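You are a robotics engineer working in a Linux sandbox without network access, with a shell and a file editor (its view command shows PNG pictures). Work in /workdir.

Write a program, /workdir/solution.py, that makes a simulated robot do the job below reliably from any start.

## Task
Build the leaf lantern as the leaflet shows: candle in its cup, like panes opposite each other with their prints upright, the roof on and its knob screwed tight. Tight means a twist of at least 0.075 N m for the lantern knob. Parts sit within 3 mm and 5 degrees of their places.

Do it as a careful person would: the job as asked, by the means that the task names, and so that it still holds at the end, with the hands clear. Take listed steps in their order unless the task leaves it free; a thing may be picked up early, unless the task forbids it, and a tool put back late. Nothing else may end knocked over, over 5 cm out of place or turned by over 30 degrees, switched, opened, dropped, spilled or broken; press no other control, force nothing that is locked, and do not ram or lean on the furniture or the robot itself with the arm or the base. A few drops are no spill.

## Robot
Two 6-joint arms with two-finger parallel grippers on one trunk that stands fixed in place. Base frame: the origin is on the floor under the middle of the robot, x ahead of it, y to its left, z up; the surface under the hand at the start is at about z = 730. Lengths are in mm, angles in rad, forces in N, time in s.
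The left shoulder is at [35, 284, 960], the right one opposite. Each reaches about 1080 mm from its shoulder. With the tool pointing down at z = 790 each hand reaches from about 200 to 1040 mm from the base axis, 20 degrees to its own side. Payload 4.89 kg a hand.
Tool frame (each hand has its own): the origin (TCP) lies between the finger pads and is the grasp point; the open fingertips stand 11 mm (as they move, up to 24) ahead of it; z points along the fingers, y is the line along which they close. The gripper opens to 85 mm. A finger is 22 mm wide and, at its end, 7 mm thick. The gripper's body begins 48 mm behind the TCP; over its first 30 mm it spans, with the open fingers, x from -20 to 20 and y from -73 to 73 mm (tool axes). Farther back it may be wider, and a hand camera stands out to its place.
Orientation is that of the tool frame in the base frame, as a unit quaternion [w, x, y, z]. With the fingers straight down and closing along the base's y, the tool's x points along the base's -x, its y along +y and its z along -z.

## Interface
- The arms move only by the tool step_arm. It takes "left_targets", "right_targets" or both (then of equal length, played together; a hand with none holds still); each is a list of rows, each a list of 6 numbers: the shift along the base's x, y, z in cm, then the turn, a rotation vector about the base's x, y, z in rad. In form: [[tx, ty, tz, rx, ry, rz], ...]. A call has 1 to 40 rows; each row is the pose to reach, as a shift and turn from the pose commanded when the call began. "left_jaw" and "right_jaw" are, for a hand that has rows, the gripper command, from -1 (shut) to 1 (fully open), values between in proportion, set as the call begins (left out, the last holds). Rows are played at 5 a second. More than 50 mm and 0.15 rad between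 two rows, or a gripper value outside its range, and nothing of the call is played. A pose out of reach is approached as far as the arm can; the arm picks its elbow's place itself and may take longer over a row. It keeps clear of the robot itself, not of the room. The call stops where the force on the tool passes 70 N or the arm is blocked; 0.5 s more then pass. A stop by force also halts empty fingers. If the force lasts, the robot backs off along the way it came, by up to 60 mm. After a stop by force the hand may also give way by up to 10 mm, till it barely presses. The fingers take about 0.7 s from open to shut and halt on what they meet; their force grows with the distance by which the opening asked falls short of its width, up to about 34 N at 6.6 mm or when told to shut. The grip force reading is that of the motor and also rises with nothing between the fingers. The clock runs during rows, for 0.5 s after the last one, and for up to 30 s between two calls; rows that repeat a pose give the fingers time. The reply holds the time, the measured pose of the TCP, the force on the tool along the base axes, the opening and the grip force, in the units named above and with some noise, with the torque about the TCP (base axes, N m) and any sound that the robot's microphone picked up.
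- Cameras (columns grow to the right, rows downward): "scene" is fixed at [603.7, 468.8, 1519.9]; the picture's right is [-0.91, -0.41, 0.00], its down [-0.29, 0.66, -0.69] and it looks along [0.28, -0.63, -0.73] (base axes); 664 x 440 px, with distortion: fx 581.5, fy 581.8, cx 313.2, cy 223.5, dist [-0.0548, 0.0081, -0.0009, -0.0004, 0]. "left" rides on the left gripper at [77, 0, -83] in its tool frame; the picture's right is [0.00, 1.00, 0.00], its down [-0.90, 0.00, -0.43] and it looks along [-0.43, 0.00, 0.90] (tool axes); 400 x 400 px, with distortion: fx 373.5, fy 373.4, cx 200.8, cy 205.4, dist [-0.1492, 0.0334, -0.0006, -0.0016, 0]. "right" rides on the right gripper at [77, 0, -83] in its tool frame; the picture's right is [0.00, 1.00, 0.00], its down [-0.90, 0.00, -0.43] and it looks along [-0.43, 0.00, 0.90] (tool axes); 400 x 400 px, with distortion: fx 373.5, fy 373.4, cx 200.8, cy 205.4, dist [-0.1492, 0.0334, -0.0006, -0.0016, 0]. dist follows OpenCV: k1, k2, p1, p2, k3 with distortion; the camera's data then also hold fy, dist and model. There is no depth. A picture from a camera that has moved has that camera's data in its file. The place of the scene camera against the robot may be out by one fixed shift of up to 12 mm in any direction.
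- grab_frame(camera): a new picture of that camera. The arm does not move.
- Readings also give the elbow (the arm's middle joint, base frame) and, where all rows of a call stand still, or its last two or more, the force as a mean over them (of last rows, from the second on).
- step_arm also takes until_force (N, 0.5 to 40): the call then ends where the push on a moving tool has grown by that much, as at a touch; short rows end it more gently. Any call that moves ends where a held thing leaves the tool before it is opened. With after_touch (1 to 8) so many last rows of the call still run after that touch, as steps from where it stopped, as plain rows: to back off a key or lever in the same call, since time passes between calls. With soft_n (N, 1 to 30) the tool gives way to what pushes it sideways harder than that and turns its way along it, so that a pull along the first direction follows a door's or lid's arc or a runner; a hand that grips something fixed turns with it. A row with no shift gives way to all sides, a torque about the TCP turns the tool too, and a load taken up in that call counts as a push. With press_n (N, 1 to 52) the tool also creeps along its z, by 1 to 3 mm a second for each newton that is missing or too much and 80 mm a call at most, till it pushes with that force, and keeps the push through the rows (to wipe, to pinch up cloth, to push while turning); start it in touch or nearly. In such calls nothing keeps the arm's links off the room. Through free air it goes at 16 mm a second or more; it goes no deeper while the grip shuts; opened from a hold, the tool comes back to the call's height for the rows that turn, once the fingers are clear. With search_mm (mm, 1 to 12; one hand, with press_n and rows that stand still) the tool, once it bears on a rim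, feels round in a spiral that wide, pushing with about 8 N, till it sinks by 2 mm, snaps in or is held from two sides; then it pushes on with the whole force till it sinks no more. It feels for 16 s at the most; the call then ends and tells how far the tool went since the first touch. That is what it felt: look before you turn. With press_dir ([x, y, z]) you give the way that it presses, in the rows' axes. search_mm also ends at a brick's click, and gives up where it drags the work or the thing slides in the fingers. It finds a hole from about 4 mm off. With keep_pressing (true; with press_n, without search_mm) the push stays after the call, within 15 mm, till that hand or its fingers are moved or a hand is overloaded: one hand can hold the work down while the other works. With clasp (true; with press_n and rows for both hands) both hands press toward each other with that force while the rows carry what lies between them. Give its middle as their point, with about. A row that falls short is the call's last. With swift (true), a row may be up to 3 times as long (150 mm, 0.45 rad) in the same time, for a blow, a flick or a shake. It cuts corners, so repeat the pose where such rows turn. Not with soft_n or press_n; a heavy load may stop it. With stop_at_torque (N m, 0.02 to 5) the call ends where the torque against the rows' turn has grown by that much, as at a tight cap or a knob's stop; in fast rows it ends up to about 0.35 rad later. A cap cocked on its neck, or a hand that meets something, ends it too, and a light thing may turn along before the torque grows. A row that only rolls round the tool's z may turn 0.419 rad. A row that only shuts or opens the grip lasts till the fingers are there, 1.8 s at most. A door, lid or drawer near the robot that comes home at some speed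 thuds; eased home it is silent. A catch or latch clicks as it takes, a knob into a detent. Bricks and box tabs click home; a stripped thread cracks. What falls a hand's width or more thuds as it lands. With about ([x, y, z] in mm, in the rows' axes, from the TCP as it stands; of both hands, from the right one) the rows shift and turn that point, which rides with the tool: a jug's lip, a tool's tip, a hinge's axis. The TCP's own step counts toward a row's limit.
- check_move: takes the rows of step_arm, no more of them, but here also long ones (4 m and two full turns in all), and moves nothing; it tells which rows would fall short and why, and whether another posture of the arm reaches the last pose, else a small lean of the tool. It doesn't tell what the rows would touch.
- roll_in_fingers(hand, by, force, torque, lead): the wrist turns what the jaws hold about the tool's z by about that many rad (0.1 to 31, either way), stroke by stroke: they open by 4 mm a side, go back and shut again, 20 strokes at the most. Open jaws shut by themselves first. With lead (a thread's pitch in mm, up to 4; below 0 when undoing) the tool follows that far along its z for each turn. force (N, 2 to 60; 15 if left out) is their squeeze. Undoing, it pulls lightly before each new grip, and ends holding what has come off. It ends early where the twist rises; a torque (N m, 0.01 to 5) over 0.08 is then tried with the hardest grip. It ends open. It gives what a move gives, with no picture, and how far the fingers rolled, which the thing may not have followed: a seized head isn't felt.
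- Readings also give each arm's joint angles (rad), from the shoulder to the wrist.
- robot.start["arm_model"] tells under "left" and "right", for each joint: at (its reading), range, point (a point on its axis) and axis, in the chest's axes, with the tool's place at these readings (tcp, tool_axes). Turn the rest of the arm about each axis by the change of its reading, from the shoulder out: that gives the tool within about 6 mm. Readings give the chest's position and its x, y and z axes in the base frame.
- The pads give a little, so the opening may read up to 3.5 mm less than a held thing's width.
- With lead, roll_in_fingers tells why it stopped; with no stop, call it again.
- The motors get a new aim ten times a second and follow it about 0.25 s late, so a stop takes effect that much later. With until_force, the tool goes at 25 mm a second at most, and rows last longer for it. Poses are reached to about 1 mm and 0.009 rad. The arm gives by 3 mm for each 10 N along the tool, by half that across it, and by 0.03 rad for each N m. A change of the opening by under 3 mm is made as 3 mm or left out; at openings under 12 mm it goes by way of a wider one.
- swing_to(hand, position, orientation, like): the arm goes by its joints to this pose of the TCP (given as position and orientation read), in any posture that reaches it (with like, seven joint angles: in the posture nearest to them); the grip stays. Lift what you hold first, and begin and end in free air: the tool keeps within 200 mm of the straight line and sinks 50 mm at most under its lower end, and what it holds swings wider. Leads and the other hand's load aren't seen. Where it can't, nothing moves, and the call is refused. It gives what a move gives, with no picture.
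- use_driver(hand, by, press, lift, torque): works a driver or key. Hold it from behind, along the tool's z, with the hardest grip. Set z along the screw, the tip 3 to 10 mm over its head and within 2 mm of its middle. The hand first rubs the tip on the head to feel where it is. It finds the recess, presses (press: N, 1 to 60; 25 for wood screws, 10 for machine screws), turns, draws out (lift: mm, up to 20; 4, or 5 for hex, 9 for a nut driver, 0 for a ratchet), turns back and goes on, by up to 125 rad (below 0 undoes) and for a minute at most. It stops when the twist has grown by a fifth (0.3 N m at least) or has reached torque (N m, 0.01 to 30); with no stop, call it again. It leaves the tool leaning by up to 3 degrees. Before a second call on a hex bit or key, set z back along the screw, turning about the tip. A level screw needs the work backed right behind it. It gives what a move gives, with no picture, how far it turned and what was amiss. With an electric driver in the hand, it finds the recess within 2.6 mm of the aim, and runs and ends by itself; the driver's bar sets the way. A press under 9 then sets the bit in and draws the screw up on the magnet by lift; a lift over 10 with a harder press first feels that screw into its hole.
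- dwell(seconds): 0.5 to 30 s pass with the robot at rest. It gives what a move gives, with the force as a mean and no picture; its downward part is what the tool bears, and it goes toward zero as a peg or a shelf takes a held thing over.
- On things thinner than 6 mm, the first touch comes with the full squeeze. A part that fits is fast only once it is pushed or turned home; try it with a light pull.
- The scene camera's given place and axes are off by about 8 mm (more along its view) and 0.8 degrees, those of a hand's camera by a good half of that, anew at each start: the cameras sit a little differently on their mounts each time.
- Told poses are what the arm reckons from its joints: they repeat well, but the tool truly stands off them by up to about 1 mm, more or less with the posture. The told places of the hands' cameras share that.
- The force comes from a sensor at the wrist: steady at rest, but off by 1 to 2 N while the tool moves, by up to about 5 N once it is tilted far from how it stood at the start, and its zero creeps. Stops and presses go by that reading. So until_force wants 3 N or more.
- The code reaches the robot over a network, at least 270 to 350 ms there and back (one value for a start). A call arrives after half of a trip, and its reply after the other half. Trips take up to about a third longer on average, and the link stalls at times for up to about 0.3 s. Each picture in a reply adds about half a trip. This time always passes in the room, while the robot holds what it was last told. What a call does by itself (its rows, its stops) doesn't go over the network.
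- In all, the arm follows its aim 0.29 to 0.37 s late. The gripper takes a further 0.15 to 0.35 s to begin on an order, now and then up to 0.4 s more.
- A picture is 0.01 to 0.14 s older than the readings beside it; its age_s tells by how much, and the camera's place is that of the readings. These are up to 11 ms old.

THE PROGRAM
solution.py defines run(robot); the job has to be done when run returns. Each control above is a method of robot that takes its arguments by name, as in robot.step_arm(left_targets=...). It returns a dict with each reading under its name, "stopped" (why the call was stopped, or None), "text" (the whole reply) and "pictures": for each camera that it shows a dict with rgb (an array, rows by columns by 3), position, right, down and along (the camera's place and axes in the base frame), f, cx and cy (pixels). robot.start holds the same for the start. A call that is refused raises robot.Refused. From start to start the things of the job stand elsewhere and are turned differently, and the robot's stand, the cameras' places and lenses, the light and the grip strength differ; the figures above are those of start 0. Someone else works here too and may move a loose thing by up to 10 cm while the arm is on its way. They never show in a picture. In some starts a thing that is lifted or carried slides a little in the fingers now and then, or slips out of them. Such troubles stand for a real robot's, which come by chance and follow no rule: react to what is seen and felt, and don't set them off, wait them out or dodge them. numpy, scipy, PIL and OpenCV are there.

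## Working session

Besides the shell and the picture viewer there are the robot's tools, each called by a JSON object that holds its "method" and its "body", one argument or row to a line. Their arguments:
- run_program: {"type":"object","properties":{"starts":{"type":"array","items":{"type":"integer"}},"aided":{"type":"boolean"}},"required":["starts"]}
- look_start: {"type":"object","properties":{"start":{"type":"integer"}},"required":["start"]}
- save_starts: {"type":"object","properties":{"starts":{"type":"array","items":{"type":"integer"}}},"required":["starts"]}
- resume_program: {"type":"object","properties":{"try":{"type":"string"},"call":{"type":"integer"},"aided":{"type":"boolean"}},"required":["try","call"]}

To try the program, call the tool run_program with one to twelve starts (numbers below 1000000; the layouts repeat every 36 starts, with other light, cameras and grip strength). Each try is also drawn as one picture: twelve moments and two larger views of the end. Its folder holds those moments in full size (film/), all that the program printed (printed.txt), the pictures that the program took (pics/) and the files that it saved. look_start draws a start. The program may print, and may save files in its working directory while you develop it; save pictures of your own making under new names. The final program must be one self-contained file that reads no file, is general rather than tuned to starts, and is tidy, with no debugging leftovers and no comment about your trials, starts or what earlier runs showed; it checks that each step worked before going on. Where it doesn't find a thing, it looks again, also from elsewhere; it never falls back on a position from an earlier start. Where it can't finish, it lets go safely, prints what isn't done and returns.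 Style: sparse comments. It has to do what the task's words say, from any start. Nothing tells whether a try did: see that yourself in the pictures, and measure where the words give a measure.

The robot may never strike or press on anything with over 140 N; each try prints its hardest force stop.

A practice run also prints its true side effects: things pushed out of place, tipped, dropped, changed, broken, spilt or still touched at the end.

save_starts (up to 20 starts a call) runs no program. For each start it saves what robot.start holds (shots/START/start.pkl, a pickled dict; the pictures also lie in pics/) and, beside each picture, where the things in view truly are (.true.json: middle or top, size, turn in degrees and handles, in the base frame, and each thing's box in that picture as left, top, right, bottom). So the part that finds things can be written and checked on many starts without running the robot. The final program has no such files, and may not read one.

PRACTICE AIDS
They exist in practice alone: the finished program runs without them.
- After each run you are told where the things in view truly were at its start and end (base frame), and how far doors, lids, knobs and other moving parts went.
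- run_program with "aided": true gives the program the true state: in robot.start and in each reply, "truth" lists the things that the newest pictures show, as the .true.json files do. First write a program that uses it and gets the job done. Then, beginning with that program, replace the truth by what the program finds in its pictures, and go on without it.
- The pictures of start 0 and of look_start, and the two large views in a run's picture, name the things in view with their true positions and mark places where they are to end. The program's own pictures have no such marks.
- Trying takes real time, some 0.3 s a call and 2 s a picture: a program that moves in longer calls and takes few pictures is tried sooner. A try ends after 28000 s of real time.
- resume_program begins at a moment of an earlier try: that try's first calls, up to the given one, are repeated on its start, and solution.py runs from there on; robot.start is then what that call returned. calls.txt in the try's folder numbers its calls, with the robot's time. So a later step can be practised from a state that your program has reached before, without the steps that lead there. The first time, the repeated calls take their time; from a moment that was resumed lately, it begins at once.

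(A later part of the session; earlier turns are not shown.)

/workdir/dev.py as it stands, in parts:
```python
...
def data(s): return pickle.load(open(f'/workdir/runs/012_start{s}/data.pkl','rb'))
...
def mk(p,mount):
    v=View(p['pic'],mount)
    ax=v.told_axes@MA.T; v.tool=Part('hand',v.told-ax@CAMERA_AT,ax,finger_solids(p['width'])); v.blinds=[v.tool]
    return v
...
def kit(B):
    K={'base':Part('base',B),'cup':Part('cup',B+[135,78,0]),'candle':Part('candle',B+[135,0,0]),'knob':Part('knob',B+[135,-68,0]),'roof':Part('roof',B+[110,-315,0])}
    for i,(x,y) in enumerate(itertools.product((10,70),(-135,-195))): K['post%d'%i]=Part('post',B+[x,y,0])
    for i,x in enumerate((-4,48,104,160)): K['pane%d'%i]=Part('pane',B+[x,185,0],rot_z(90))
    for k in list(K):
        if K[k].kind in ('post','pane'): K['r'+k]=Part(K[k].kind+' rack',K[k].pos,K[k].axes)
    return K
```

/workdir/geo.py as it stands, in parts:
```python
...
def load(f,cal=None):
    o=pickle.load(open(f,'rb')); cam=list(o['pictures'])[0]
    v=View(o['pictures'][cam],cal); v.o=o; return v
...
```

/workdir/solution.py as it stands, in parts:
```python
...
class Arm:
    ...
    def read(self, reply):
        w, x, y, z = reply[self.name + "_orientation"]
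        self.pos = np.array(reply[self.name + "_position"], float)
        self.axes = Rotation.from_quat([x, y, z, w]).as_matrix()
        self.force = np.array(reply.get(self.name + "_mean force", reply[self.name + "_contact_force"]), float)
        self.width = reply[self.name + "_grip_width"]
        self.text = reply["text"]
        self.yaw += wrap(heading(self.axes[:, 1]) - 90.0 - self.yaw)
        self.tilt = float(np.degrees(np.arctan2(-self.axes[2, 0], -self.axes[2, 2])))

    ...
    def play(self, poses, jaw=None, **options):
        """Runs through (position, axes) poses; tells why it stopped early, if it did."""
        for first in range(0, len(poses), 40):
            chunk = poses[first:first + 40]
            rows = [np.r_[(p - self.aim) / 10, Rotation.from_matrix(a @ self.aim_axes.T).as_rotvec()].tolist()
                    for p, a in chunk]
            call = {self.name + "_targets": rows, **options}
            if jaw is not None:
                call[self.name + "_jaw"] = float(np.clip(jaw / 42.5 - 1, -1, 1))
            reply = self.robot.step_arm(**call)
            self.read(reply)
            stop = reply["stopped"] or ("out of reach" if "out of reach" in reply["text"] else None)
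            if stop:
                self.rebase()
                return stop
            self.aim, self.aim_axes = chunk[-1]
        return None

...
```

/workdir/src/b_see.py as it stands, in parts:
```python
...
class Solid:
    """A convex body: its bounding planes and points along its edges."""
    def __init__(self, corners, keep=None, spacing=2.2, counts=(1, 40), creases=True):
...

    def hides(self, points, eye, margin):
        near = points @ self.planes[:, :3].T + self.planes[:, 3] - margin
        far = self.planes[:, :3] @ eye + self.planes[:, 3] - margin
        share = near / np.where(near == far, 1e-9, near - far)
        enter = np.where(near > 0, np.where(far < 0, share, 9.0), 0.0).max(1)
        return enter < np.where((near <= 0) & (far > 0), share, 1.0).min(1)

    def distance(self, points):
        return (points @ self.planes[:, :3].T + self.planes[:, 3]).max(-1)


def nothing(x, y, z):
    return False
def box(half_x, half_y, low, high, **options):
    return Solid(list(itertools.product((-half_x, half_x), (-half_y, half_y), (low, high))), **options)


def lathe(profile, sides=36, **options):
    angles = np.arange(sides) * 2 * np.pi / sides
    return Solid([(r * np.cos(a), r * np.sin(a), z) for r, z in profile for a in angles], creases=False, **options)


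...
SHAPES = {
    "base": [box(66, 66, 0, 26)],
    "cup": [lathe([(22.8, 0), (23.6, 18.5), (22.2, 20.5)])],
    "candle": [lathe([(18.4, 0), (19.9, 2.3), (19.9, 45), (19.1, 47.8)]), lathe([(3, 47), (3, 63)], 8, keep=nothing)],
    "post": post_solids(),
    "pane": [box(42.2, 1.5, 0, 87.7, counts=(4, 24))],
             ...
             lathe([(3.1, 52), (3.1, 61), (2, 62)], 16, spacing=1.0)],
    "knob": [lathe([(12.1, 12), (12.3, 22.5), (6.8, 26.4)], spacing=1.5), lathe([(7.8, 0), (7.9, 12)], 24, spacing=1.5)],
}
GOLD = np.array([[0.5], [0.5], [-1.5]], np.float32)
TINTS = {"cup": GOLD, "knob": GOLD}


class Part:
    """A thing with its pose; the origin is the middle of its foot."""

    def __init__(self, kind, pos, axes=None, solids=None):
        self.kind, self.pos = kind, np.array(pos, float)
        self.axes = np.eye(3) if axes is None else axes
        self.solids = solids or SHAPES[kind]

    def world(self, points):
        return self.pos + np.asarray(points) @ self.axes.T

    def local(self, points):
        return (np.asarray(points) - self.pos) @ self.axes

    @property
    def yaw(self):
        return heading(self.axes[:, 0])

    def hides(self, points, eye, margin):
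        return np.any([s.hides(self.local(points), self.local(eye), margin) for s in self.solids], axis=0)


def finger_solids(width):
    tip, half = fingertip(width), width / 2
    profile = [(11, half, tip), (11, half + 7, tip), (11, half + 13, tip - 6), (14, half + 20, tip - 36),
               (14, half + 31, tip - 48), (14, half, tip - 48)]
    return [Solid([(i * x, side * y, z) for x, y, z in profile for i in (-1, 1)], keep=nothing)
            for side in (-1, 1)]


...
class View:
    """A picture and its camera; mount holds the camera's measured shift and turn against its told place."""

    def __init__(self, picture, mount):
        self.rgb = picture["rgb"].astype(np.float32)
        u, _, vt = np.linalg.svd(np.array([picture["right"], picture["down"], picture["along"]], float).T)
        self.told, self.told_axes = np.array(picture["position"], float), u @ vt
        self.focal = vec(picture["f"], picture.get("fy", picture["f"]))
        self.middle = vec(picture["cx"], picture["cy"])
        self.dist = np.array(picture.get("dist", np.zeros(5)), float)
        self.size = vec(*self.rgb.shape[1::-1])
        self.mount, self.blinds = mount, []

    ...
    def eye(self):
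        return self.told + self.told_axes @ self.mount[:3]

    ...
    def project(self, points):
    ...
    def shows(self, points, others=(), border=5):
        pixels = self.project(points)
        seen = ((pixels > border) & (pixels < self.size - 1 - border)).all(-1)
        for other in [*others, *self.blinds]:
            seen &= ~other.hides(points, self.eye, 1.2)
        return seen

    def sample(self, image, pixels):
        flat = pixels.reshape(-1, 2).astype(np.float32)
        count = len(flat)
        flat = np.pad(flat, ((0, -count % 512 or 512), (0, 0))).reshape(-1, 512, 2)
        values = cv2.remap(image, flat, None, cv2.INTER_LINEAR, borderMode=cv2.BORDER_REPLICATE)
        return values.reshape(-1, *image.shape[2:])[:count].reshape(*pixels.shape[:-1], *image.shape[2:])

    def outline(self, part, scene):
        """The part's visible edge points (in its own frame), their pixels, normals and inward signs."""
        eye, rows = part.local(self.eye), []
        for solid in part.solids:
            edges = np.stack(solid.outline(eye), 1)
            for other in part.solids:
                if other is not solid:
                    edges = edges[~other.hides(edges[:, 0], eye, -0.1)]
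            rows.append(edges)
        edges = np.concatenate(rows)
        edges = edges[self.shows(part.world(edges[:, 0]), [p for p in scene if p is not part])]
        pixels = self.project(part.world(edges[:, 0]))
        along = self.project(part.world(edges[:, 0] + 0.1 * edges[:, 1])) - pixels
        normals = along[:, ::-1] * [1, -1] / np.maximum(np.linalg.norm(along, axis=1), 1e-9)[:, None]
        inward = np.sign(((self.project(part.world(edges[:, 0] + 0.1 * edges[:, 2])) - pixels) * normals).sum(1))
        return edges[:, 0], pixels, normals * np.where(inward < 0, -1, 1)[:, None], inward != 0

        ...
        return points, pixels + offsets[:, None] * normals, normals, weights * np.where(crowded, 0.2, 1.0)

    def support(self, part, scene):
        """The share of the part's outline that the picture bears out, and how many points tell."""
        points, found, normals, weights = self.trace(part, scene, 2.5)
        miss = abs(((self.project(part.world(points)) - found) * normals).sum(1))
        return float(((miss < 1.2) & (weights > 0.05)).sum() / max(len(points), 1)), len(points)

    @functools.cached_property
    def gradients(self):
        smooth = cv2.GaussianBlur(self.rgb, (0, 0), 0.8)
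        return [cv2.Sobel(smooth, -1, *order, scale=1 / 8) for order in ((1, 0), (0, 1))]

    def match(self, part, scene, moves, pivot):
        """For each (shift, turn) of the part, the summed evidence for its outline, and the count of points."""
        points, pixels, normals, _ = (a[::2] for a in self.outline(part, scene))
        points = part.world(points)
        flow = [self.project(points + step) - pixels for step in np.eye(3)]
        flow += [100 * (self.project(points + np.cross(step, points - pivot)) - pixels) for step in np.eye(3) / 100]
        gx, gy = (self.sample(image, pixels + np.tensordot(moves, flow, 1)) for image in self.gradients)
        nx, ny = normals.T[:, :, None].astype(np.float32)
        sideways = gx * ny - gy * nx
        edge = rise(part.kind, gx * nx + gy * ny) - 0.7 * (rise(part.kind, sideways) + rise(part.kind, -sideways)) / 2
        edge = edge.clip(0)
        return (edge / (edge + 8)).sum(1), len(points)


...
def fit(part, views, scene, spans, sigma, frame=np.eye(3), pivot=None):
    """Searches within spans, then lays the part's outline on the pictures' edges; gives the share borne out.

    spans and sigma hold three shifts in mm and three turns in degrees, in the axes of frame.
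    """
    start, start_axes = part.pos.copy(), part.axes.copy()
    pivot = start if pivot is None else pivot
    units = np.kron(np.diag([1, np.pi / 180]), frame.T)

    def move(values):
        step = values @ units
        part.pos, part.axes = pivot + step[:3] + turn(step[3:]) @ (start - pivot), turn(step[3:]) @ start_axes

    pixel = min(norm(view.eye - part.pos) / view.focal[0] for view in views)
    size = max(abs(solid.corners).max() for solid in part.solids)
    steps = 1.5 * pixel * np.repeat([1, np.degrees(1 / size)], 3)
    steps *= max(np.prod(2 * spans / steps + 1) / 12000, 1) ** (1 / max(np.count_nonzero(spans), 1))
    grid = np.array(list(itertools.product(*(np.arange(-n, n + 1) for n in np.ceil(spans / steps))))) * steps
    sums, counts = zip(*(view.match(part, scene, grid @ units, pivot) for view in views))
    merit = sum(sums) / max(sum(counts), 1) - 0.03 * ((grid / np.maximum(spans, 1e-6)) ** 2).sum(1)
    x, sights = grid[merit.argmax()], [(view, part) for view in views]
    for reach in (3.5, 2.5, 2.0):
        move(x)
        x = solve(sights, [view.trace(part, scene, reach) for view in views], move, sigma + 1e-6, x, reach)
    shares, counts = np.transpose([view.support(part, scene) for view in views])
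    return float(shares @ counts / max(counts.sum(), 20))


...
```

```bash
cd /workdir && cat > src/a_core.py <<'E'
"""Builds the leaf lantern: cup, candle, posts, panes, roof and knob, in the leaflet's order."""
import functools
import itertools

import cv2
import numpy as np
from scipy.ndimage import gaussian_filter1d, maximum_filter
from scipy.spatial import ConvexHull
from scipy.spatial.transform import Rotation

HANDS = {"right": -1, "left": 1}
UP = np.array([0.0, 0.0, 1.0])
TABLE = 730.0
BOARD = 11.0


class Trouble(Exception):
    """A step did not work."""


# ---------------------------------------------------------------- geometry

def vec(*values):
    return np.array(values, float)


def norm(v):
    return float(np.linalg.norm(v))


def turn(rotvec):
    return Rotation.from_rotvec(rotvec).as_matrix()


def rot_z(degrees):
    c, s = np.cos(np.radians(degrees)), np.sin(np.radians(degrees))
    return np.array([[c, -s, 0], [s, c, 0], [0, 0, 1]])


def rot_y(degrees):
    c, s = np.cos(np.radians(degrees)), np.sin(np.radians(degrees))
    return np.array([[c, 0, s], [0, 1, 0], [-s, 0, c]])


def wrap(degrees, period=360.0):
    return (degrees + period / 2) % period - period / 2


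def heading(v):
    return float(np.degrees(np.arctan2(v[1], v[0])))


def lattice(*ranges):
    return np.array(list(itertools.product(*ranges)), float)


def tool_axes(pose):
    """A pose is (x, y, z, yaw, tilt): fingers down, leaning by tilt away from the camera, then turned by yaw."""
    return rot_z(pose[3]) @ rot_y(-pose[4]) @ np.diag([-1.0, 1.0, -1.0])


def raised(pose, by):
    return pose + vec(0, 0, by, 0, 0)


def fingertip(width):
    """How far the fingertips stand ahead of the TCP at this opening."""
    return np.sqrt(57.0 ** 2 - (width / 2 - 5.7) ** 2) - 33.0
E
python3 - <<'E'
s=open('/workdir/src/b_see.py').read()
s=s.replace("def __init__(self, picture, mount):","def __init__(self, picture, mount, bias):").replace('np.array(picture["position"], float), u @ vt','picture["position"] + bias, u @ vt')
s=s.replace("Solid(list(itertools.product((-half_x, half_x), (-half_y, half_y), (low, high))), **options)","Solid(lattice((-half_x, half_x), (-half_y, half_y), (low, high)), **options)")
s=s.replace("np.array(list(itertools.product(*(np.arange(-n, n + 1) for n in np.ceil(spans / steps))))) * steps","lattice(*(np.arange(-n, n + 1) for n in np.ceil(spans / steps))) * steps")
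s=s.replace("lathe([(12.1, 12), (12.3, 22.5), (6.8, 26.4)], spacing=1.5)","lathe([(12.4, 12), (12.5, 22.5), (6.9, 26.4)], 12, spacing=1.5)")
s=s.replace('''    def match(self''','''    @functools.cached_property
    def tones(self):
        """Redness, blueness and lightness, each against the wooden board's."""
        r, g, b = np.log(cv2.GaussianBlur(self.rgb, (0, 0), 0.7) + 8).transpose(2, 0, 1)
        tones = np.stack([r - g, b - g, g], 2)
        wood = (abs(b - g + 0.33) < 0.22) & (abs(r - g - 0.1) < 0.15)
        if not wood.any():
            return tones
        return tones - np.median(tones[wood & (g >= np.median(g[wood]) - 0.2)], 0)

    def likeness(self, kind):
        middle, spread = np.float32(TONES[kind])
        return np.exp(-0.5 * (((self.tones - middle) / spread) ** 2).sum(2))

    def match(self''')
s=s.replace('''TINTS = {"cup": GOLD, "knob": GOLD}
''','''TINTS = {"cup": GOLD, "knob": GOLD}
TONES = {
    "base": ((-0.17, 0.30, -0.22), (0.07, 0.07, 0.4)),
    "roof": ((-0.35, 0.18, -0.66), (0.09, 0.10, 0.4)),
    "cup": ((0.10, -0.65, -0.3), (0.20, 0.25, 0.9)),
    "knob": ((0.05, -0.55, -0.15), (0.20, 0.25, 0.9)),
    "candle": ((-0.09, 0.19, 0.25), (0.09, 0.09, 0.3)),
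    "pane": ((-0.09, 0.19, 0.20), (0.09, 0.09, 0.3)),
    "post": ((0.19, -0.15, -0.95), (0.14, 0.22, 0.45)),
}
''')
s=s.replace('''    def hides(self, points, eye, margin):
        return np.any(''','''    def distance(self, points):
        return np.min([solid.distance(self.local(points)) for solid in self.solids], axis=0)

    def hides(self, points, eye, margin):
        return np.any(''')
s+='''

def sweep(view, model, layers, yaws, count):
    """Where the picture shows a patch of the model's colour and shape: (score, part) pairs, best first.

    The model stands at x = y = 0; layers are the heights at which its sections are compared.
    """
    cell, likeness = 1.5, view.likeness(model.kind)
    aim = view.told_axes[:, 2]
    middle = view.eye + aim * (layers[0] - view.eye[2]) / aim[2]
    ticks = np.arange(-240, 241) * cell
    ground = np.stack(np.meshgrid(middle[0] + ticks, middle[1] + ticks, 0.0, indexing="ij"), -1).reshape(-1, 3)
    plans = [view.plan(likeness, ground + z * UP).reshape(len(ticks), -1) for z in layers]
    reach = int((max(abs(model.world(solid.corners)[:, :2]).max() for solid in model.solids) * 1.42 + 14) / cell)
    spots = lattice(*[np.arange(-reach, reach + 1) * cell] * 2, [0])
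    scores = []
    for yaw in yaws:
        gaps = np.array([model.distance(spots @ rot_z(yaw) + z * UP).reshape(2 * reach + 1, -1) for z in layers])
        ring = abs(gaps.min(0) - 9) < 3
        inside = sum(cv2.filter2D(plan, -1, (gap < 0) / (gap < 0).sum()) for plan, gap in zip(plans, gaps))
        scores.append(inside / len(layers) - cv2.filter2D(plans[-1], -1, ring / ring.sum()))
    best, turns = np.max(scores, 0), np.argmax(scores, 0).ravel()
    peaks = np.flatnonzero((best == maximum_filter(best, 15)) & (best > 0.2))
    peaks = peaks[np.argsort(-best.flat[peaks])[:count]]
    return [(best.flat[k], Part(model.kind, ground[k] + rot_z(yaws[turns[k]]) @ model.pos,
                                rot_z(yaws[turns[k]]) @ model.axes)) for k in peaks]
'''
s=s.replace('''    def outline(self, part, scene):
        """The part's''','''    def plan(self, image, points):
        """The image's values at these points of the room; nothing outside the picture."""
        pixels = self.project(points)
        return self.sample(image, pixels) * ((pixels > 0) & (pixels < self.size - 1)).all(-1)

    def outline(self, part, scene):
        """The part's''')
open('/workdir/src/b_see.py','w').write(s)
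s=open('/workdir/dev.py').read()
s=s.replace("View(p['pic'],mount)","View(p['pic'],mount,np.zeros(3))").replace("CAMERA_AT","vec(77,0,-83)")
open('/workdir/dev.py','w').write(s)
E
cat > /tmp/c6.py <<'E'
exec(open('/workdir/dev.py').read())
cal=pickle.load(open('/tmp/cal.pkl','rb'))
SP={'base':([25],90,7.5),'roof':([9],90,7.5),'cup':([15],1,1),'knob':([18],1,1),'candle':([46],1,1),'post':([25,45,65,85,105],1,1),'pane':([87],180,4)}
R={}
for s in S:
    d=data(s)
    for h in HANDS:
        m,off=cal[s,h]; v=mk(d['pics']['survey_'+h],m); K=kit(d['B']+off); z=K['base'].pos[2]
        for kind,(ls,per,st) in SP.items():
            t=time.time()
            c=sweep(v,Part(kind,[0,0,z]),[z+l for l in ls],np.arange(0,per,st),6)
            T=[q for q in K.values() if q.kind==kind]
            r=R.setdefault(kind,dict(t=[],f=[],miss=[],e=[],tm=[])); r['tm'].append(time.time()-t)
            for q in T:
                top=q.world(q.solids[0].corners); vis=v.shows(top).mean()
                hit=[(sc,norm(p.pos-q.pos)) for sc,p in c if norm(p.pos-q.pos)<13]
                if hit and vis>.95: r['t'].append(hit[0][0]); r['e'].append(hit[0][1])
                elif vis>.95: r['miss'].append((s,h,(q.pos-K['base'].pos)[:2].round().tolist()))
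            r['f']+=[(round(float(sc),2),s,h[0],(p.pos-K['base'].pos)[:2].round().tolist()) for sc,p in c if min(norm(p.pos-q.pos) for q in T)>=13]
for k,r in R.items():
    print(k,len(r['t']),'true',np.percentile(r['t'],[0,10,50,100]),'err',np.percentile(r['e'],[50,100]),'miss',r['miss'][:5],'false',len(r['f']),sorted(r['f'])[::-1][:4],round(np.mean(r['tm']),2))
E
python3 /tmp/c6.py
```

```text
base 11 true [0.83 0.83 0.87 0.89] err [1.2  1.79] miss [] false 14 [(0.54, 8, 'r', [-0.0, -38.0]), (0.5, 27, 'r', [-0.0, -14.0]), (0.5, 27, 'r', [-0.0, -41.0]), (0.5, 13, 'r', [-1.0, -41.0])] 0.22
roof 12 true [0.75 0.77 0.79 0.82] err [1.22 1.7 ] miss [] false 0 [] 0.26
cup 13 true [0.6  0.67 0.7  0.75] err [4.91 5.62] miss [] false 22 [(0.25, 4, 'l', [141.0, -64.0]), (0.24, 33, 'r', [138.0, -73.0]), (0.24, 13, 'l', [140.0, -61.0]), (0.24, 9, 'r', [142.0, -73.0])] 0.04
knob 21 true [0.43 0.46 0.49 0.62] err [1.35 3.44] miss [] false 29 [(0.65, 4, 'r', [132.0, 70.0]), (0.48, 1, 'r', [137.0, 68.0]), (0.44, 11, 'l', [129.0, 81.0]), (0.43, 16, 'l', [130.0, 83.0])] 0.05
candle 13 true [0.55 0.67 0.77 0.8 ] err [1.88 4.33] miss [] false 124 [(0.65, 11, 'l', [-200.0, 324.0]), (0.6, 33, 'r', [237.0, 35.0]), (0.6, 21, 'r', [236.0, 31.0]), (0.59, 33, 'l', [452.0, -97.0])] 0.04
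post 43 true [0.4  0.44 0.51 0.59] err [ 7.06 11.  ] miss [(2, 'right', [10.0, -135.0]), (4, 'right', [10.0, -195.0]), (8, 'right', [10.0, -195.0]), (9, 'right', [10.0, -135.0]), (13, 'right', [10.0, -195.0])] false 56 [(0.6, 8, 'r', [-165.0, -72.0]), (0.55, 13, 'r', [-164.0, -73.0]), (0.52, 11, 'r', [-164.0, -123.0]), (0.52, 11, 'l', [-168.0, 151.0])] 0.16
pane 47 true [0.61 0.68 0.78 0.88] err [1.55 2.76] miss [(3, 'left', [104.0, 185.0])] false 97 [(0.82, 27, 'l', [-150.0, 327.0]), (0.8, 33, 'l', [-149.0, 323.0]), (0.8, 1, 'l', [-155.0, 435.0]), (0.77, 4, 'l', [-153.0, 374.0])] 1.3
```

```bash
cd /workdir && cat > /tmp/m5.py <<'E'
exec(open('/workdir/dev.py').read())
np.set_printoptions(precision=3)
A=[]
for s in range(36):
    st=pickle.load(open(f'/workdir/shots/{s}/start.pkl','rb'))
    for h in HANDS:
        w,x,y,z=st[h+'_orientation']; R=Rotation.from_quat([x,y,z,w]).as_matrix(); v=View(st['pictures'][h],np.zeros(6),np.zeros(3))
        A.append(np.r_[(v.told-st[h+'_position'])@R,Rotation.from_matrix(R.T@v.told_axes).as_euler('zyx',degrees=True)])
A=np.array(A); print(A.mean(0),A.std(0)); print(st['left_orientation'],st['right_orientation'],st['right_position'],list(st))
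E
python3 /tmp/m5.py
```

```text
[ 76.973  -0.077 -83.249  90.003 -25.492  -0.003] [0.581 0.508 0.579 0.063 0.059 0.06 ]
[0.0, 0.0, 1.0, 0.0] [0.0, 0.0, 1.0, 0.0] [570.3, -217.4, 1064.9] ['stopped', 'text', 't', 'left_position', 'left_orientation', 'left_contact_force', 'left_torque', 'left_grip_width', 'left_finger_force', 'left_joint angles', 'left_elbow', 'right_position', 'right_orientation', 'right_contact_force', 'right_torque', 'right_grip_width', 'right_finger_force', 'right_joint angles', 'right_elbow', 'chest position', 'chest axes', 'pictures', 'arm_model']
```

```bash
cd /workdir && cat > /tmp/m6.py <<'E'
exec(open('/workdir/dev.py').read())
d=pickle.load(open('/workdir/runs/013_start3/data.pkl','rb'))['pics']
d2=data(3)['pics']
for dd in (d,{k:v for k,v in d2.items() if 'cal' in k}):
  for n,p in dd.items():
    if 'shut' in n: continue
    v=mk(p,np.zeros(6)); e=v.tool.pos-p['pos']
    print(n.ljust(13),p['pos'].round(),'world',e,'tool',e@p['axes'],'rot',np.degrees(Rotation.from_matrix(v.tool.axes@p['axes'].T).as_rotvec()))
E
python3 /tmp/m6.py
```

```text
left_cal0     [709.  25. 995.] world [0.67 0.05 0.66] tool [-0.67  0.05 -0.66] rot [ 0.09 -0.05  0.09]
left_cal1     [741.  23. 906.] world [0.46 0.12 0.87] tool [-0.28 -0.39 -0.87] rot [ 0.06 -0.02 -0.04]
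left_cal2     [776.  13. 885.] world [ 0.47 -0.1   0.34] tool [-0.37  0.07 -0.45] rot [0.14 0.04 0.09]
left_cal3     [743.  26. 906.] world [ 0.29 -0.2   0.55] tool [-0.12  0.33 -0.55] rot [ 0.2  -0.07  0.03]
left_cal4     [670.  51. 921.] world [ 0.58 -0.1   0.82] tool [-0.85  0.1  -0.55] rot [ 0.15 -0.07  0.04]
right_cal0    [709.  25. 995.] world [ 0.23 -0.51  0.02] tool [-0.22 -0.52 -0.02] rot [ 0.17 -0.02  0.02]
right_cal1    [742.  26. 906.] world [ 0.25 -0.44 -0.18] tool [-0.5   0.08  0.18] rot [ 0.15 -0.01  0.03]
right_cal2    [770.  35. 885.] world [ 0.35 -0.31  0.  ] tool [-0.22 -0.41 -0.05] rot [ 0.08 -0.1   0.08]
right_cal3    [742.  23. 905.] world [-0.14 -0.3   0.03] tool [ 0.25  0.22 -0.04] rot [ 0.02 -0.07 -0.02]
right_cal4    [671.  -1. 921.] world [ 0.17 -0.76  0.46] tool [-0.08 -0.77 -0.46] rot [ 0.15 -0.01  0.08]
ptop0         [ 816. -111.  902.] world [ 0.38 -0.59 -0.32] tool [-0.38 -0.58  0.33] rot [ 0.16 -0.06 -0.01]
ptop1         [ 757. -110.  906.] world [ 0.07 -0.6  -0.12] tool [-0.01 -0.6   0.13] rot [ 0.09 -0.07  0.06]
knob_above    [873. -43. 834.] world [-0.15 -0.56 -0.02] tool [ 0.15 -0.56 -0.02] rot [0.04 0.04 0.11]
knob_pre      [873. -43. 774.] world [ 0.15 -0.37 -0.02] tool [-0.14 -0.37  0.06] rot [0.04 0.04 0.1 ]
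knob_held     [ 873.  -43. 1009.] world [-0.01 -0.55  0.01] tool [ 0.01 -0.55 -0.01] rot [0.07 0.03 0.03]
knob_hover    [733.  25. 822.] world [-0.18 -0.38 -0.05] tool [ 0.19 -0.38 -0.  ] rot [0.13 0.   0.03]
cup_above     [872.  72. 959.] world [ 0.2  -0.49 -0.03] tool [-0.18 -0.49  0.08] rot [ 0.19 -0.01  0.05]
cup_pre       [874. 103. 767.] world [ 0.38 -0.45  0.03] tool [-0.37 -0.45  0.07] rot [ 0.09 -0.1   0.12]
cup_held      [872. 102. 888.] world [ 0.36 -0.39 -0.16] tool [-0.31 -0.39  0.25] rot [ 0.11 -0.    0.1 ]
cup_hover     [732.  25. 815.] world [-0.14 -0.58 -0.06] tool [ 0.15 -0.58  0.02] rot [ 0.12 -0.    0.1 ]
candle_above  [870. 101. 903.] world [ 0.45 -0.32 -0.12] tool [-0.4  -0.32  0.23] rot [ 0.1  -0.08  0.11]
candle_pre    [874.  25. 792.] world [ 0.33 -0.38 -0.12] tool [-0.29 -0.38  0.2 ] rot [ 0.07 -0.01  0.02]
candle_held   [ 873.   24. 1010.] world [ 0.02 -0.36  0.06] tool [-0.03 -0.36 -0.05] rot [0.11 0.   0.  ]
candle_hover  [732.  26. 840.] world [-0.04 -0.79 -0.14] tool [ 0.07 -0.79  0.13] rot [0.14 0.06 0.09]
post_above    [ 752. -110.  908.] world [ 0.26 -0.49  0.08] tool [-0.26 -0.49 -0.08] rot [ 0.1  -0.06 -0.01]
post_pre      [ 752. -110.  848.] world [ 0.37 -0.46 -0.04] tool [-0.38 -0.46  0.04] rot [0.08 0.04 0.11]
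post_held     [ 752. -110. 1010.] world [ 0.32 -0.59 -0.37] tool [-0.32 -0.59  0.37] rot [ 0.1  -0.1   0.11]
post_hover    [732.  25. 896.] world [ 0.3  -0.69 -0.  ] tool [-0.29 -0.7   0.  ] rot [0.08 0.   0.12]
roof_above    [ 852. -290.  860.] world [ 0.06 -0.43 -0.01] tool [-0.05 -0.43  0.01] rot [0.09 0.01 0.08]
roof_pre      [ 852. -290.  800.] world [ 0.18 -0.61  0.  ] tool [-0.18 -0.61 -0.  ] rot [ 0.08 -0.12  0.04]
roof_held     [ 852. -290. 1010.] world [ 0.29 -0.48  0.18] tool [-0.29 -0.48 -0.18] rot [ 0.11 -0.06  0.04]
roof_hover    [732.  25. 848.] world [ 0.32 -0.57 -0.21] tool [-0.32 -0.57  0.21] rot [ 0.04 -0.02 -0.  ]
pane_above    [790. 210. 890.] world [ 0.34 -0.28  0.29] tool [-0.27  0.34 -0.29] rot [ 0.09 -0.08  0.03]
pane_pre      [790. 210. 829.] world [ 0.35 -0.38  0.59] tool [-0.38  0.35 -0.59] rot [ 0.08 -0.09  0.03]
pane_held     [790. 210. 950.] world [ 0.59 -0.41  0.43] tool [-0.41  0.58 -0.43] rot [ 0.13 -0.03  0.1 ]
right_cal0    [709.  25. 995.] world [ 0.21 -0.92  0.11] tool [-0.2  -0.92 -0.12] rot [ 0.07 -0.05  0.05]
right_cal1    [742.  26. 906.] world [-0.04 -0.66 -0.28] tool [-0.61 -0.26  0.28] rot [ 0.02 -0.    0.03]
right_cal2    [770.  35. 884.] world [ 0.23 -0.59  0.02] tool [-0.02 -0.64 -0.02] rot [ 0.01 -0.    0.04]
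right_cal3    [743.  24. 906.] world [ 0.13 -0.61 -0.04] tool [0.62 0.03 0.05] rot [ 0.02 -0.03  0.1 ]
right_cal4    [670.  -1. 922.] world [ 0.26 -0.71 -0.1 ] tool [ 0.04 -0.76  0.09] rot [ 0.08 -0.04  0.14]
left_cal0     [709.  25. 995.] world [ 0.44 -0.    0.74] tool [-0.44 -0.   -0.74] rot [ 0.07 -0.03  0.08]
left_cal1     [742.  24. 906.] world [ 0.71 -0.01  0.71] tool [-0.23 -0.67 -0.71] rot [-0.02 -0.05 -0.02]
left_cal2     [776.  13. 885.] world [ 0.49 -0.13  0.53] tool [-0.34  0.05 -0.65] rot [ 0.03 -0.    0.11]
left_cal3     [743.  26. 906.] world [ 0.26 -0.27  0.19] tool [-0.2   0.32 -0.19] rot [ 0.09 -0.03  0.07]
left_cal4     [670.  51. 921.] world [ 0.69 -0.09  0.51] tool [-0.83  0.15 -0.21] rot [ 0.11 -0.06  0.11]
```

```bash
cd /workdir && python3 - <<'E'
s=open('/workdir/src/b_see.py').read()
s=s.replace('''TONES = {
''','''TONES = {
    "board": ((0.0, 0.0, -0.1), (0.08, 0.09, 0.4)),
''')
s=s.replace('''    def match(self''','''    @functools.cached_property
    def board(self):
        """The outline of the wooden board in the picture."""
        wood = cv2.morphologyEx(np.uint8(self.likeness("board") > 0.4), cv2.MORPH_OPEN, np.ones((5, 5)))
        patches = cv2.findContours(wood, cv2.RETR_EXTERNAL, cv2.CHAIN_APPROX_SIMPLE)[0]
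        return cv2.convexHull(max(patches, key=cv2.contourArea)) if patches else np.zeros((1, 1, 2), np.int32)

    def on_board(self, point):
        return cv2.pointPolygonTest(self.board, tuple(self.project(point).tolist()), True) > -3

    def match(self''')
s=s.replace('''class Part:''','''SECTIONS = {"base": [25], "roof": [9], "cup": [15], "knob": [18], "candle": [46], "post": [25, 45, 65, 85, 105],
            "pane": [87]}
SYMMETRY = {"base": 90, "roof": 90, "cup": 0, "knob": 30, "candle": 0, "post": 90, "pane": 180}


class Part:''').replace('''(0.14, 0.22, 0.45)),
}


SECTIONS''','''(0.14, 0.22, 0.45)),
}
SECTIONS''')
open('/workdir/src/b_see.py','w').write(s)
E
cat > src/c_arm.py <<'E'


# ---------------------------------------------------------------- arms

CAMERA_AT = vec(77, 0, -83)
CAMERA_AXES = rot_y(-25.5) @ rot_z(90)


def shell(radius, count=10):
    angles = np.arange(count) * 2 * np.pi / count
    return np.c_[radius * np.cos(angles), radius * np.sin(angles), np.zeros(count)]


BOWL = np.concatenate([shell(np.sin(a), n) - np.cos(a) * UP for a, n in ((0, 1), (0.5, 6), (1.0, 10), (1.5, 12))])
HAND_POINTS = np.concatenate([
    lattice((-20, 0, 20), np.arange(-66, 67, 12), (-62, -80)),
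    lattice((-18, 0, 18), np.arange(-36, 37, 12), [-48]),
    lattice((-53, -40), (-17, 0, 17), (-80, -100, -120)),
    lattice((58, 72, 86, 100), (-15, 0, 15), (-77, -97, -117)),
    lattice((30, 45), (-6, 6), [-100]),
    *(shell(radius, 16) - depth * UP for radius, depth in ((38, 90), (40, 115), (40, 140), (45, 165), (45, 190)))])


class Arm:
    def __init__(self, robot, name):
        self.robot, self.name = robot, name
        model = robot.start["arm_model"][name]
        point = np.array(model["point"]) + robot.start["chest position"]
        side = np.array(model["axis"][1])
        self.shoulder, self.offset = point[0], (point[6] - point[0]) @ side
        self.upper, self.fore = (norm(np.cross(point[b] - point[a], side)) for a, b in ((1, 3), (3, 4)))
        tcp = np.array(model["tcp"]) + robot.start["chest position"]
        self.hand_length, self.wrist_length = (abs((tcp - point[5]) @ model["axis"][k]) for k in (6, 5))
        self.mount, self.bias, self.skew = np.zeros(6), np.zeros(3), np.zeros(6)
        self.pose, self.load, self.hold = np.zeros(5), None, None
        self.read(robot.start)
        self.rebase()

    def read(self, reply):
        self.reply = reply
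        w, x, y, z = reply[self.name + "_orientation"]
        self.pos = reply[self.name + "_position"] + self.skew[:3] + self.bias
        self.axes = turn(self.skew[3:]) @ Rotation.from_quat([x, y, z, w]).as_matrix()
        self.force = np.array(reply.get(self.name + "_mean force", reply[self.name + "_contact_force"]), float)
        self.width = reply[self.name + "_grip_width"]
        yaw = self.pose[3] + wrap(heading(self.axes[:, 1]) - 90.0 - self.pose[3])
        self.pose = np.r_[self.pos, yaw, np.degrees(np.arctan2(-self.axes[2, 0], -self.axes[2, 2]))]
        if self.load:
            self.load.pos, self.load.axes = self.pos + self.axes @ self.hold[0], self.axes @ self.hold[1]

    def rebase(self):
        self.aim = self.pose.copy()
        self.origin = self.pos.copy(), self.axes.copy()

    def take(self, part):
        """Notes how the part now sits in the hand."""
        self.load, self.hold = part, ((part.pos - self.pos) @ self.axes, self.axes.T @ part.axes)

    def look(self):
        """Takes a picture, and keeps the tool's readings in step with the camera's."""
        view = View(self.robot.grab_frame(camera=self.name)["pictures"][self.name], self.mount, self.bias)
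        axes = view.told_axes @ CAMERA_AXES.T
        hand = Part("hand", view.told - axes @ CAMERA_AT, axes, finger_solids(self.width))
        self.skew += 0.5 * np.r_[hand.pos - self.pos, Rotation.from_matrix(axes @ self.axes.T).as_rotvec()]
        self.read(self.reply)
        view.blinds = [hand]
        return view

    def links(self, pose):
        """The reach to spare in mm, the arm's heading, and the places of its three wrist joints."""
        along = tool_axes(pose)[:, 2]
        wrist = pose[:3] - along * self.hand_length
        out = (wrist - self.shoulder)[:2]
        angle = heading(out) - np.degrees(np.arcsin(np.clip(self.offset / norm(out), -1, 1)))
        side = rot_z(angle)[:, 1]
        link = np.cross(along, side)
        inner = wrist - link / norm(link) * self.wrist_length
        joints = np.array([wrist, inner, inner - side * self.offset])
        return self.upper + self.fore - norm(joints[2] - self.shoulder), angle, joints

    def slack(self, pose):
        spare, angle, _ = self.links(pose)
        return spare if abs(pose[3] - angle) < 160 else -100.0

    def body(self, pose, width, load=()):
        """Points on the hand, the wrist and the load (given in the tool's frame) at this pose."""
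        tip, half = fingertip(width), width / 2
        steps = ((0, 0), (7, 0), (13, 6), (0, 14), (13, 14), (0, 28), (15, 28), (21, 38), (31, 48))
        fingers = [(x, side * (half + out), tip - back) for out, back in steps for x in (-11, 0, 11) for side in (-1, 1)]
        points = np.concatenate([fingers, HAND_POINTS, np.reshape(load, (-1, 3))])
        joints = self.links(pose)[2]
        joints = np.concatenate([joints, (joints[1:] + joints[:-1]) / 2])
        return np.concatenate([pose[:3] + points @ tool_axes(pose).T, (joints[:, None] + 62 * BOWL).reshape(-1, 3)])

    def play(self, poses, jaw=None, **options):
        """Runs through the poses; tells why it stopped early, if it did."""
        for chunk in np.array_split(poses, -(-len(poses) // 40)):
            pos, axes = self.origin
            rows = [np.r_[(q[:3] - pos) / 10, Rotation.from_matrix(tool_axes(q) @ axes.T).as_rotvec()].tolist()
                    for q in chunk]
            call = {self.name + "_targets": rows, **options}
            if jaw is not None:
                call[self.name + "_jaw"] = float(np.clip(jaw / 42.5 - 1, -1, 1))
            reply = self.robot.step_arm(**call)
            self.read(reply)
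            stop = reply["stopped"] or ("out of reach" if "out of reach" in reply["text"] else None)
            if stop:
                self.rebase()
                return stop
            self.aim, self.origin = chunk[-1].copy(), (chunk[-1, :3].copy(), tool_axes(chunk[-1]))
        return None

    def follow(self, legs, jaw=None, settle=2, **options):
        """Moves the aim along (poses, mm per row) legs, with a short halt between them."""
        poses, last = [], self.aim
        for leg, step in legs:
            path = np.vstack([last, leg])
            gaps = np.diff(path, axis=0)
            cost = np.maximum(np.linalg.norm(gaps[:, :3], axis=1) / step, np.linalg.norm(gaps[:, 3:], axis=1) / 7)
            cost = np.r_[0, np.cumsum(cost + 1e-6)]
            marks = np.linspace(0, cost[-1], int(np.ceil(cost[-1])) + 1)[1:]
            last = path[-1]
            poses += [*np.transpose([np.interp(marks, cost, column) for column in path.T])] + [last] * (step > 10)
        return self.play(np.array(poses + [last] * settle), jaw, **options)

    def travel(self, legs, **options):
        """Like follow, but from where the tool is measured to be; for free air only."""
        self.rebase()
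        return self.follow(legs, **options)

    def grip(self, width):
        return self.play(np.array([self.aim] * 4), width)

    def viewpoint(self, target, distance, yaw, tilt=0.0):
        """A pose within reach from which the camera has the target a little above the picture's middle."""
        for lean in np.arange(tilt, 46, 3):
            pose = vec(0, 0, 0, yaw, lean)
            pose[:3] = target - tool_axes(pose) @ (CAMERA_AT + rot_y(-19.5)[:, 2] * distance)
            if self.slack(pose) > 15:
                break
        return pose


# ---------------------------------------------------------------- keeping clear

class Terrain:
    """The heights of the things on the table, seen from above."""
    CORNER, SIZE = vec(300, -800), (1000, 1600)

    def __init__(self, parts, floor):
        self.heights, self.grown = np.full(self.SIZE, floor, np.float32), {}
        bodies = [part.world(solid.corners) for part in parts for solid in part.solids]
        for corners in sorted(bodies, key=lambda c: c[:, 2].max()):
            if corners[:, 2].max() > floor:
                outline = cv2.convexHull(np.int32(np.round(corners[:, :2] - self.CORNER))[:, ::-1].copy())
                cv2.fillConvexPoly(self.heights, outline, float(corners[:, 2].max()))

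    def lack(self, points, margin):
        """How much higher the points must be to clear all that lies within the margin of them."""
        if margin not in self.grown:
            disc = cv2.getStructuringElement(cv2.MORPH_ELLIPSE, (2 * margin + 1, 2 * margin + 1))
            self.grown[margin] = cv2.dilate(self.heights, disc)
        cells = np.clip(np.round(points[:, :2] - self.CORNER), 0, np.subtract(self.SIZE, 1)).astype(int)
        return float((self.grown[margin][cells[:, 0], cells[:, 1]] - points[:, 2]).max())

    def room(self, points):
        """The sideways room that the points have on their way straight down, up to 12 mm."""
        return next((margin for margin in (12, 8, 5, 3, 1) if self.lack(points, margin) < -1.5), 0)

    def route(self, arm, start, goal, width, load=()):
        """The lowest way from above one pose to above another that clears everything."""
        count = int(max(norm(goal[:2] - start[:2]) / 12, norm(goal[3:] - start[3:]) / 4, 1)) + 2
        path = np.linspace(start, goal, count)
        need = np.array([q[2] + self.lack(arm.body(q, width, load), 10) + 12 for q in path])
        need = maximum_filter(need, 3)
        need[[0, -1]] = np.maximum(need[[0, -1]], path[[0, -1], 2])
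        need = (need - 18 * abs(np.arange(count)[:, None] - np.arange(count))).max(1)
        path[:, 2] = np.minimum(np.maximum.accumulate(need), np.maximum.accumulate(need[::-1])[::-1])
        return path


def bulk(part, hold):
    """Points that fill the box round a held part, in the tool's frame."""
    corners = np.concatenate([solid.corners for solid in part.solids])
    spans = [np.linspace(a, b, int((b - a) / 14) + 2) for a, b in zip(corners.min(0), corners.max(0))]
    points = lattice(*spans)
    return hold[0] + points[part.distance(part.world(points)) < 10] @ hold[1].T


def pose_for(hold, foot, yaw):
    """The pose at which a held part stands upright with its foot and heading as given."""
    pose = vec(0, 0, 0, 0, np.degrees(np.arctan2(-hold[1][0, 2], -hold[1][2, 2])))
    pose[3] = yaw - heading(tool_axes(pose) @ hold[1][:, 0])
    pose[:3] = foot - tool_axes(pose) @ hold[0]
    return pose
E
cat > src/d_job.py <<'E'


# ---------------------------------------------------------------- the job

KIT = {"base": 1, "roof": 1, "cup": 1, "candle": 1, "knob": 1, "post": 4, "pane": 4}
# Height of the grasp over the foot, width there, and the openings for taking and for letting go.
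GRIPS = {"cup": (13, 47, 62, 58), "candle": (37, 40, 56, 52), "post": (91, 18, 34, 30), "pane": (73, 3, 24, 16),
         "roof": (45, 30, 50, 44), "knob": (18, 24.3, 42, 38)}
# Height of the seat over the base's foot, and the depth to which the part sinks in on its way there.
SEATS = {"cup": (26, 6), "candle": (33, 13), "post": (8, 18), "pane": (26, 92), "roof": (110, 8), "knob": (168, 4)}
SOCKET = 48.0
THREAD = 6.0
SURVEY_SPOTS = [(700, 215), (660, 60), (740, 380), (560, 240), (820, 150)]


class Builder:
    def __init__(self, robot):
        self.robot = robot
        self.arms = {name: Arm(robot, name) for name in HANDS}
        self.level = TABLE + BOARD
        self.scene, self.placed, self.base = [], [], None

    # ------------------------------------------------------------ getting about

    def terrain(self, without=None, floor=0.0):
        return Terrain([part for part in self.scene if part is not without], self.level + floor)

    def parking(self, arm):
        return vec(520, HANDS[arm.name] * 430, 1050, 0, 0)

    def go(self, arm, goal, jaw=None):
        """Brings a hand to a pose over the top of everything; the other hand makes way first."""
        for other in self.arms.values():
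            if other is not arm and norm(other.pos - self.parking(other)[:3]) > 30:
                self.move(other, self.parking(other))
        self.move(arm, goal, jaw)

    def move(self, arm, goal, jaw=None):
        terrain, width = self.terrain(floor=55), max(arm.width, jaw or 0)
        path = terrain.route(arm, arm.pose, goal, width)
        for pose in path[1:-1]:
            while arm.slack(pose) < 8 and pose[4] < 45:
                pose[4] += 2
                pose[2] += max(terrain.lack(arm.body(pose, width), 10) + 12, 0)
        legs = [(path[0], 25)] * bool(path[0, 2] > arm.pos[2] + 2) + [(path, 40)]
        stop = arm.travel(legs + [(goal, 20)] * bool(path[-1, 2] > goal[2] + 2), jaw=jaw)
        if stop and norm(arm.pos - goal[:3]) > 10:
            raise Trouble(f"the {arm.name} hand was held up on its way")

    def view_from(self, arm, pose, jaw=None):
        """Takes a picture from this pose, or from as far over it as the things there ask."""
        lack = self.terrain(floor=55).lack(arm.body(pose, max(arm.width, jaw or 0)), 10) + 12
        self.go(arm, raised(pose, max(lack, 0)), jaw)
        return arm.look()

    # ------------------------------------------------------------ finding things

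    def candidates(self, kind, views, count):
        """Standing parts of this kind that the pictures show, best first."""
        period, found = SYMMETRY[kind], []
        yaws = np.arange(0, period, 4 if kind == "pane" else 7.5) if kind in ("base", "roof", "pane") else [0]
        for view in views:
            for score, part in sweep(view, Part(kind, self.level * UP), self.level + vec(*SECTIONS[kind]), yaws, 12):
                if score > 0.3 and view.on_board(part.pos):
                    found.append((score, part, view))
        found, kept = sorted(found, key=lambda item: -item[0]), []
        for score, part, view in found:
            if len(kept) < count and not any(self.overlap(part, other) for other in kept + self.scene):
                span, swing = {"post": (16, 45), "knob": (8, 0)}.get(kind, (8, 5 * bool(period)))
                if fit(part, [view], self.scene, vec(span, span, 0, 0, 0, swing), vec(20, 20, 0, 0, 0, swing)) > 0.5:
                    kept.append(part)
                    part.looks = [view]
        return kept

    @staticmethod
    def overlap(part, other):
        core = part.world([(0, 0, z) for z in SECTIONS[part.kind]])
        return "rack" not in other.kind and other.distance(core).min() < (8 if part.kind == other.kind else 0)

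    def survey(self, arm, x, y):
        return self.view_from(arm, vec(x, y, self.level + 400, 0, 0 if x < 780 else 8), 85)

    def find_base(self):
        self.scene = [Part("unknown", (800, 0, TABLE), solids=[box(500, 800, 0, 125, keep=nothing)])]
        views = []
        for (x, y), (name, side) in itertools.product(SURVEY_SPOTS, HANDS.items()):
            views.append(self.survey(self.arms[name], x, side * y))
            unknown, self.scene = self.scene, []
            found = [part for part in self.candidates("base", views[-1:], 1) if views[-1].shows(
                part.world(part.solids[0].corners), border=-10).all()]
            self.scene = unknown
            if found:
                self.base = found[0]
                return
        raise Trouble("the base was not found")

    def calibrate(self):
        """Measures how each hand's camera sits, and gives both hands the same idea of the room."""
        for index, (name, side) in enumerate(HANDS.items()):
            arm = self.arms[name]
            for _ in range(3):
                top = self.base.world((0, 0, 26))
                views = [self.view_from(arm, arm.viewpoint(top, distance, side * yaw, tilt), 85) for distance, yaw, tilt
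                         in ((330, 0, 0), (235, 70, 0), (235, -20, -15), (235, -105, 0), (270, -20, 24))]
                seen = Part("base", self.base.pos, self.base.axes)
                if calibrate(seen, views, []) > 0.6:
                    break
                arm.mount[:] = 0
                self.find_base()
            else:
                raise Trouble(f"the {name} camera could not be measured")
            if index == 0:
                self.base, self.level = seen, seen.pos[2]
            elif norm(self.base.pos - seen.pos) < 5:
                arm.bias += self.base.pos - seen.pos
                arm.read(arm.reply)
            else:
                self.base.pos[:2], self.base.axes = seen.pos[:2], seen.axes
        self.base.axes = rot_z(wrap(self.base.yaw, 90))

    def parts(self, kind):
        return [part for part in self.scene if part.kind == kind]

    def find_kit(self):
        spots = [(name, self.base.pos[0] - 30, self.base.pos[1] + HANDS[name] * 170) for name in reversed(HANDS)]
        spots += [(name, x, side * y) for (x, y), (name, side) in itertools.product(SURVEY_SPOTS, HANDS.items())]
        unknown, views = self.scene, []
        for name, x, y in spots:
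            self.scene = unknown
            views.append(self.survey(self.arms[name], x, y))
            if len(views) < 2:
                continue
            self.scene = [self.base]
            for kind, count in list(KIT.items())[1:]:
                self.scene += self.candidates(kind, views, count)
            missing = [kind for kind, count in KIT.items() if len(self.parts(kind)) < count]
            if not missing:
                break
        else:
            raise Trouble("not found: " + ", ".join(missing))
        self.scene += [Part(part.kind + " rack", part.pos, part.axes) for part in self.parts("post") + self.parts("pane")]
        panes = sorted(self.parts("pane"), key=lambda pane: self.redness(pane, views))
        return panes[:2], panes[2:]

    def redness(self, pane, views):
        points = pane.world(lattice(np.arange(-28, 29, 2), [0], np.arange(30, 80, 2)))
        total, weight = 0.0, 1e-6
        for view in views:
            seen = points[view.shows(points, [part for part in self.scene if part is not pane])]
            facing = abs(pane.local(view.eye)[1]) / norm(view.eye - pane.pos)
            total += facing ** 2 * view.plan(view.tones[..., 0].copy(), seen).sum()
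            weight += facing ** 2 * len(seen)
        return total / weight

    def find_again(self, part):
        """Looks for a part that is not where it was, from several places if need be."""
        near = part.pos.copy()
        self.scene.remove(part)
        nearest = min(self.arms.values(), key=lambda arm: norm(arm.shoulder - near))
        spots = [(nearest.name, min(near[0] + dx, 820), near[1] + dy) for dx, dy in ((-90, 0), (-40, 70), (-120, -70))]
        spots += [(name, x, side * y) for (name, side), (x, y) in itertools.product(HANDS.items(), SURVEY_SPOTS)]
        found = []
        for name, x, y in spots:
            found = found or self.candidates(part.kind, [self.survey(self.arms[name], x, y)], 1)
        self.scene.append(part)
        if not found:
            raise Trouble(f"the {part.kind} was not found again")
        part.pos, part.axes = found[0].pos, found[0].axes

    def refine(self, part, views, span, lean=0.0):
        """Measures a standing part anew; leaves it as it was unless the pictures bear the result out."""
        before = part.pos, part.axes
        swing = {"knob": 15}.get(part.kind, span / 2 * bool(SYMMETRY[part.kind]))
        pivot = part.world((0, 0, SECTIONS[part.kind][-1]))
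        share = fit(part, views, self.scene, vec(span, span, 0, 0, 0, swing), vec(9, 9, 0, lean, lean, swing), pivot=pivot)
        if share < 0.62:
            part.pos, part.axes = before
        return share >= 0.62

    # ------------------------------------------------------------ planning a grasp

    def grasp_pose(self, part, yaw, tilt):
        height, width = GRIPS[part.kind][:2]
        pose = vec(0, 0, 0, yaw, tilt)
        pose[:3] = part.world((0, 0, height)) - tool_axes(pose)[:, 2] * (fingertip(width) - 8)
        return pose

    def place_poses(self, arm, kind, hold, foot, yaw, terrain):
        """The poses that seat a part held this way, each with its merit."""
        period = SYMMETRY[kind] if kind in ("post", "pane", "roof") else 15
        for choice in np.arange(-360, 361, period):
            pose = pose_for(hold, foot, yaw + choice)
            if abs(pose[3]) <= 150 and arm.slack(raised(pose, SEATS[kind][1] + 15)) > 8:
                room = terrain.room(arm.body(pose, GRIPS[kind][3]))
                if room >= 1:
                    yield min(room, 8) - abs(pose[3] - arm.links(pose)[1]) / 60, pose

    def plan(self, part, foot, yaw, arms):
        """Chooses the hand, the grasp and the pose to set the part down in."""
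        kind, terrain, options = part.kind, self.terrain(part), []
        period = SYMMETRY[kind] or 15
        first = wrap(part.yaw + 15 * (kind == "knob"), period)
        for arm, turned, tilt in itertools.product(arms, first + np.arange(-180, 181, period), range(0, 36, 4)):
            grasp = self.grasp_pose(part, turned, tilt)
            slack = arm.slack(raised(grasp, 50))
            if abs(turned) <= 135 and slack > 8:
                room = terrain.room(arm.body(grasp, GRIPS[kind][2]))
                merit = room + min(slack, 40) / 10 - tilt / 4 - abs(turned - arm.links(grasp)[1]) / 30
                options += [(merit + (norm(arm.pos - self.parking(arm)[:3]) > 30), arm, grasp)] * (room >= 3)
        high = self.terrain(part, 45)
        for _, arm, grasp in sorted(options, key=lambda option: -option[0])[:40]:
            axes = tool_axes(grasp)
            hold = (part.pos - grasp[:3]) @ axes, axes.T @ part.axes
            places = self.place_poses(arm, kind, hold, foot, yaw, terrain)
            for _, place in sorted(places, key=lambda item: abs(item[1][3] - grasp[3]) / 45 - item[0])[:2]:
                path = high.route(arm, grasp, place, GRIPS[kind][1], bulk(part, hold))
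                if min(map(arm.slack, path)) > 6:
                    return arm, grasp, place
        raise Trouble(f"no hand can get at the {kind}")

    # ------------------------------------------------------------ taking and placing

    def pick(self, part, foot, yaw):
        """Grips the part; gives the hand and the pose planned for setting it down, or None if it missed."""
        kind, (height, width, opening, _) = part.kind, GRIPS[part.kind]
        arm, grasp, place = self.plan(part, foot, yaw, self.arms.values())
        lean, views = 1.5 * (kind in ("post", "pane")), []
        if kind == "pane":
            aside = grasp[3] + 45 * np.sign(arm.links(grasp)[1] - grasp[3])
            views.append(self.view_from(arm, arm.viewpoint(part.world((0, 0, 70)), 190, aside, grasp[4]), opening))
            if not self.refine(part, views, 8, lean):
                return None
            arm, grasp, place = self.plan(part, foot, yaw, [arm])
        views.append(self.view_from(arm, raised(grasp, 50), opening))
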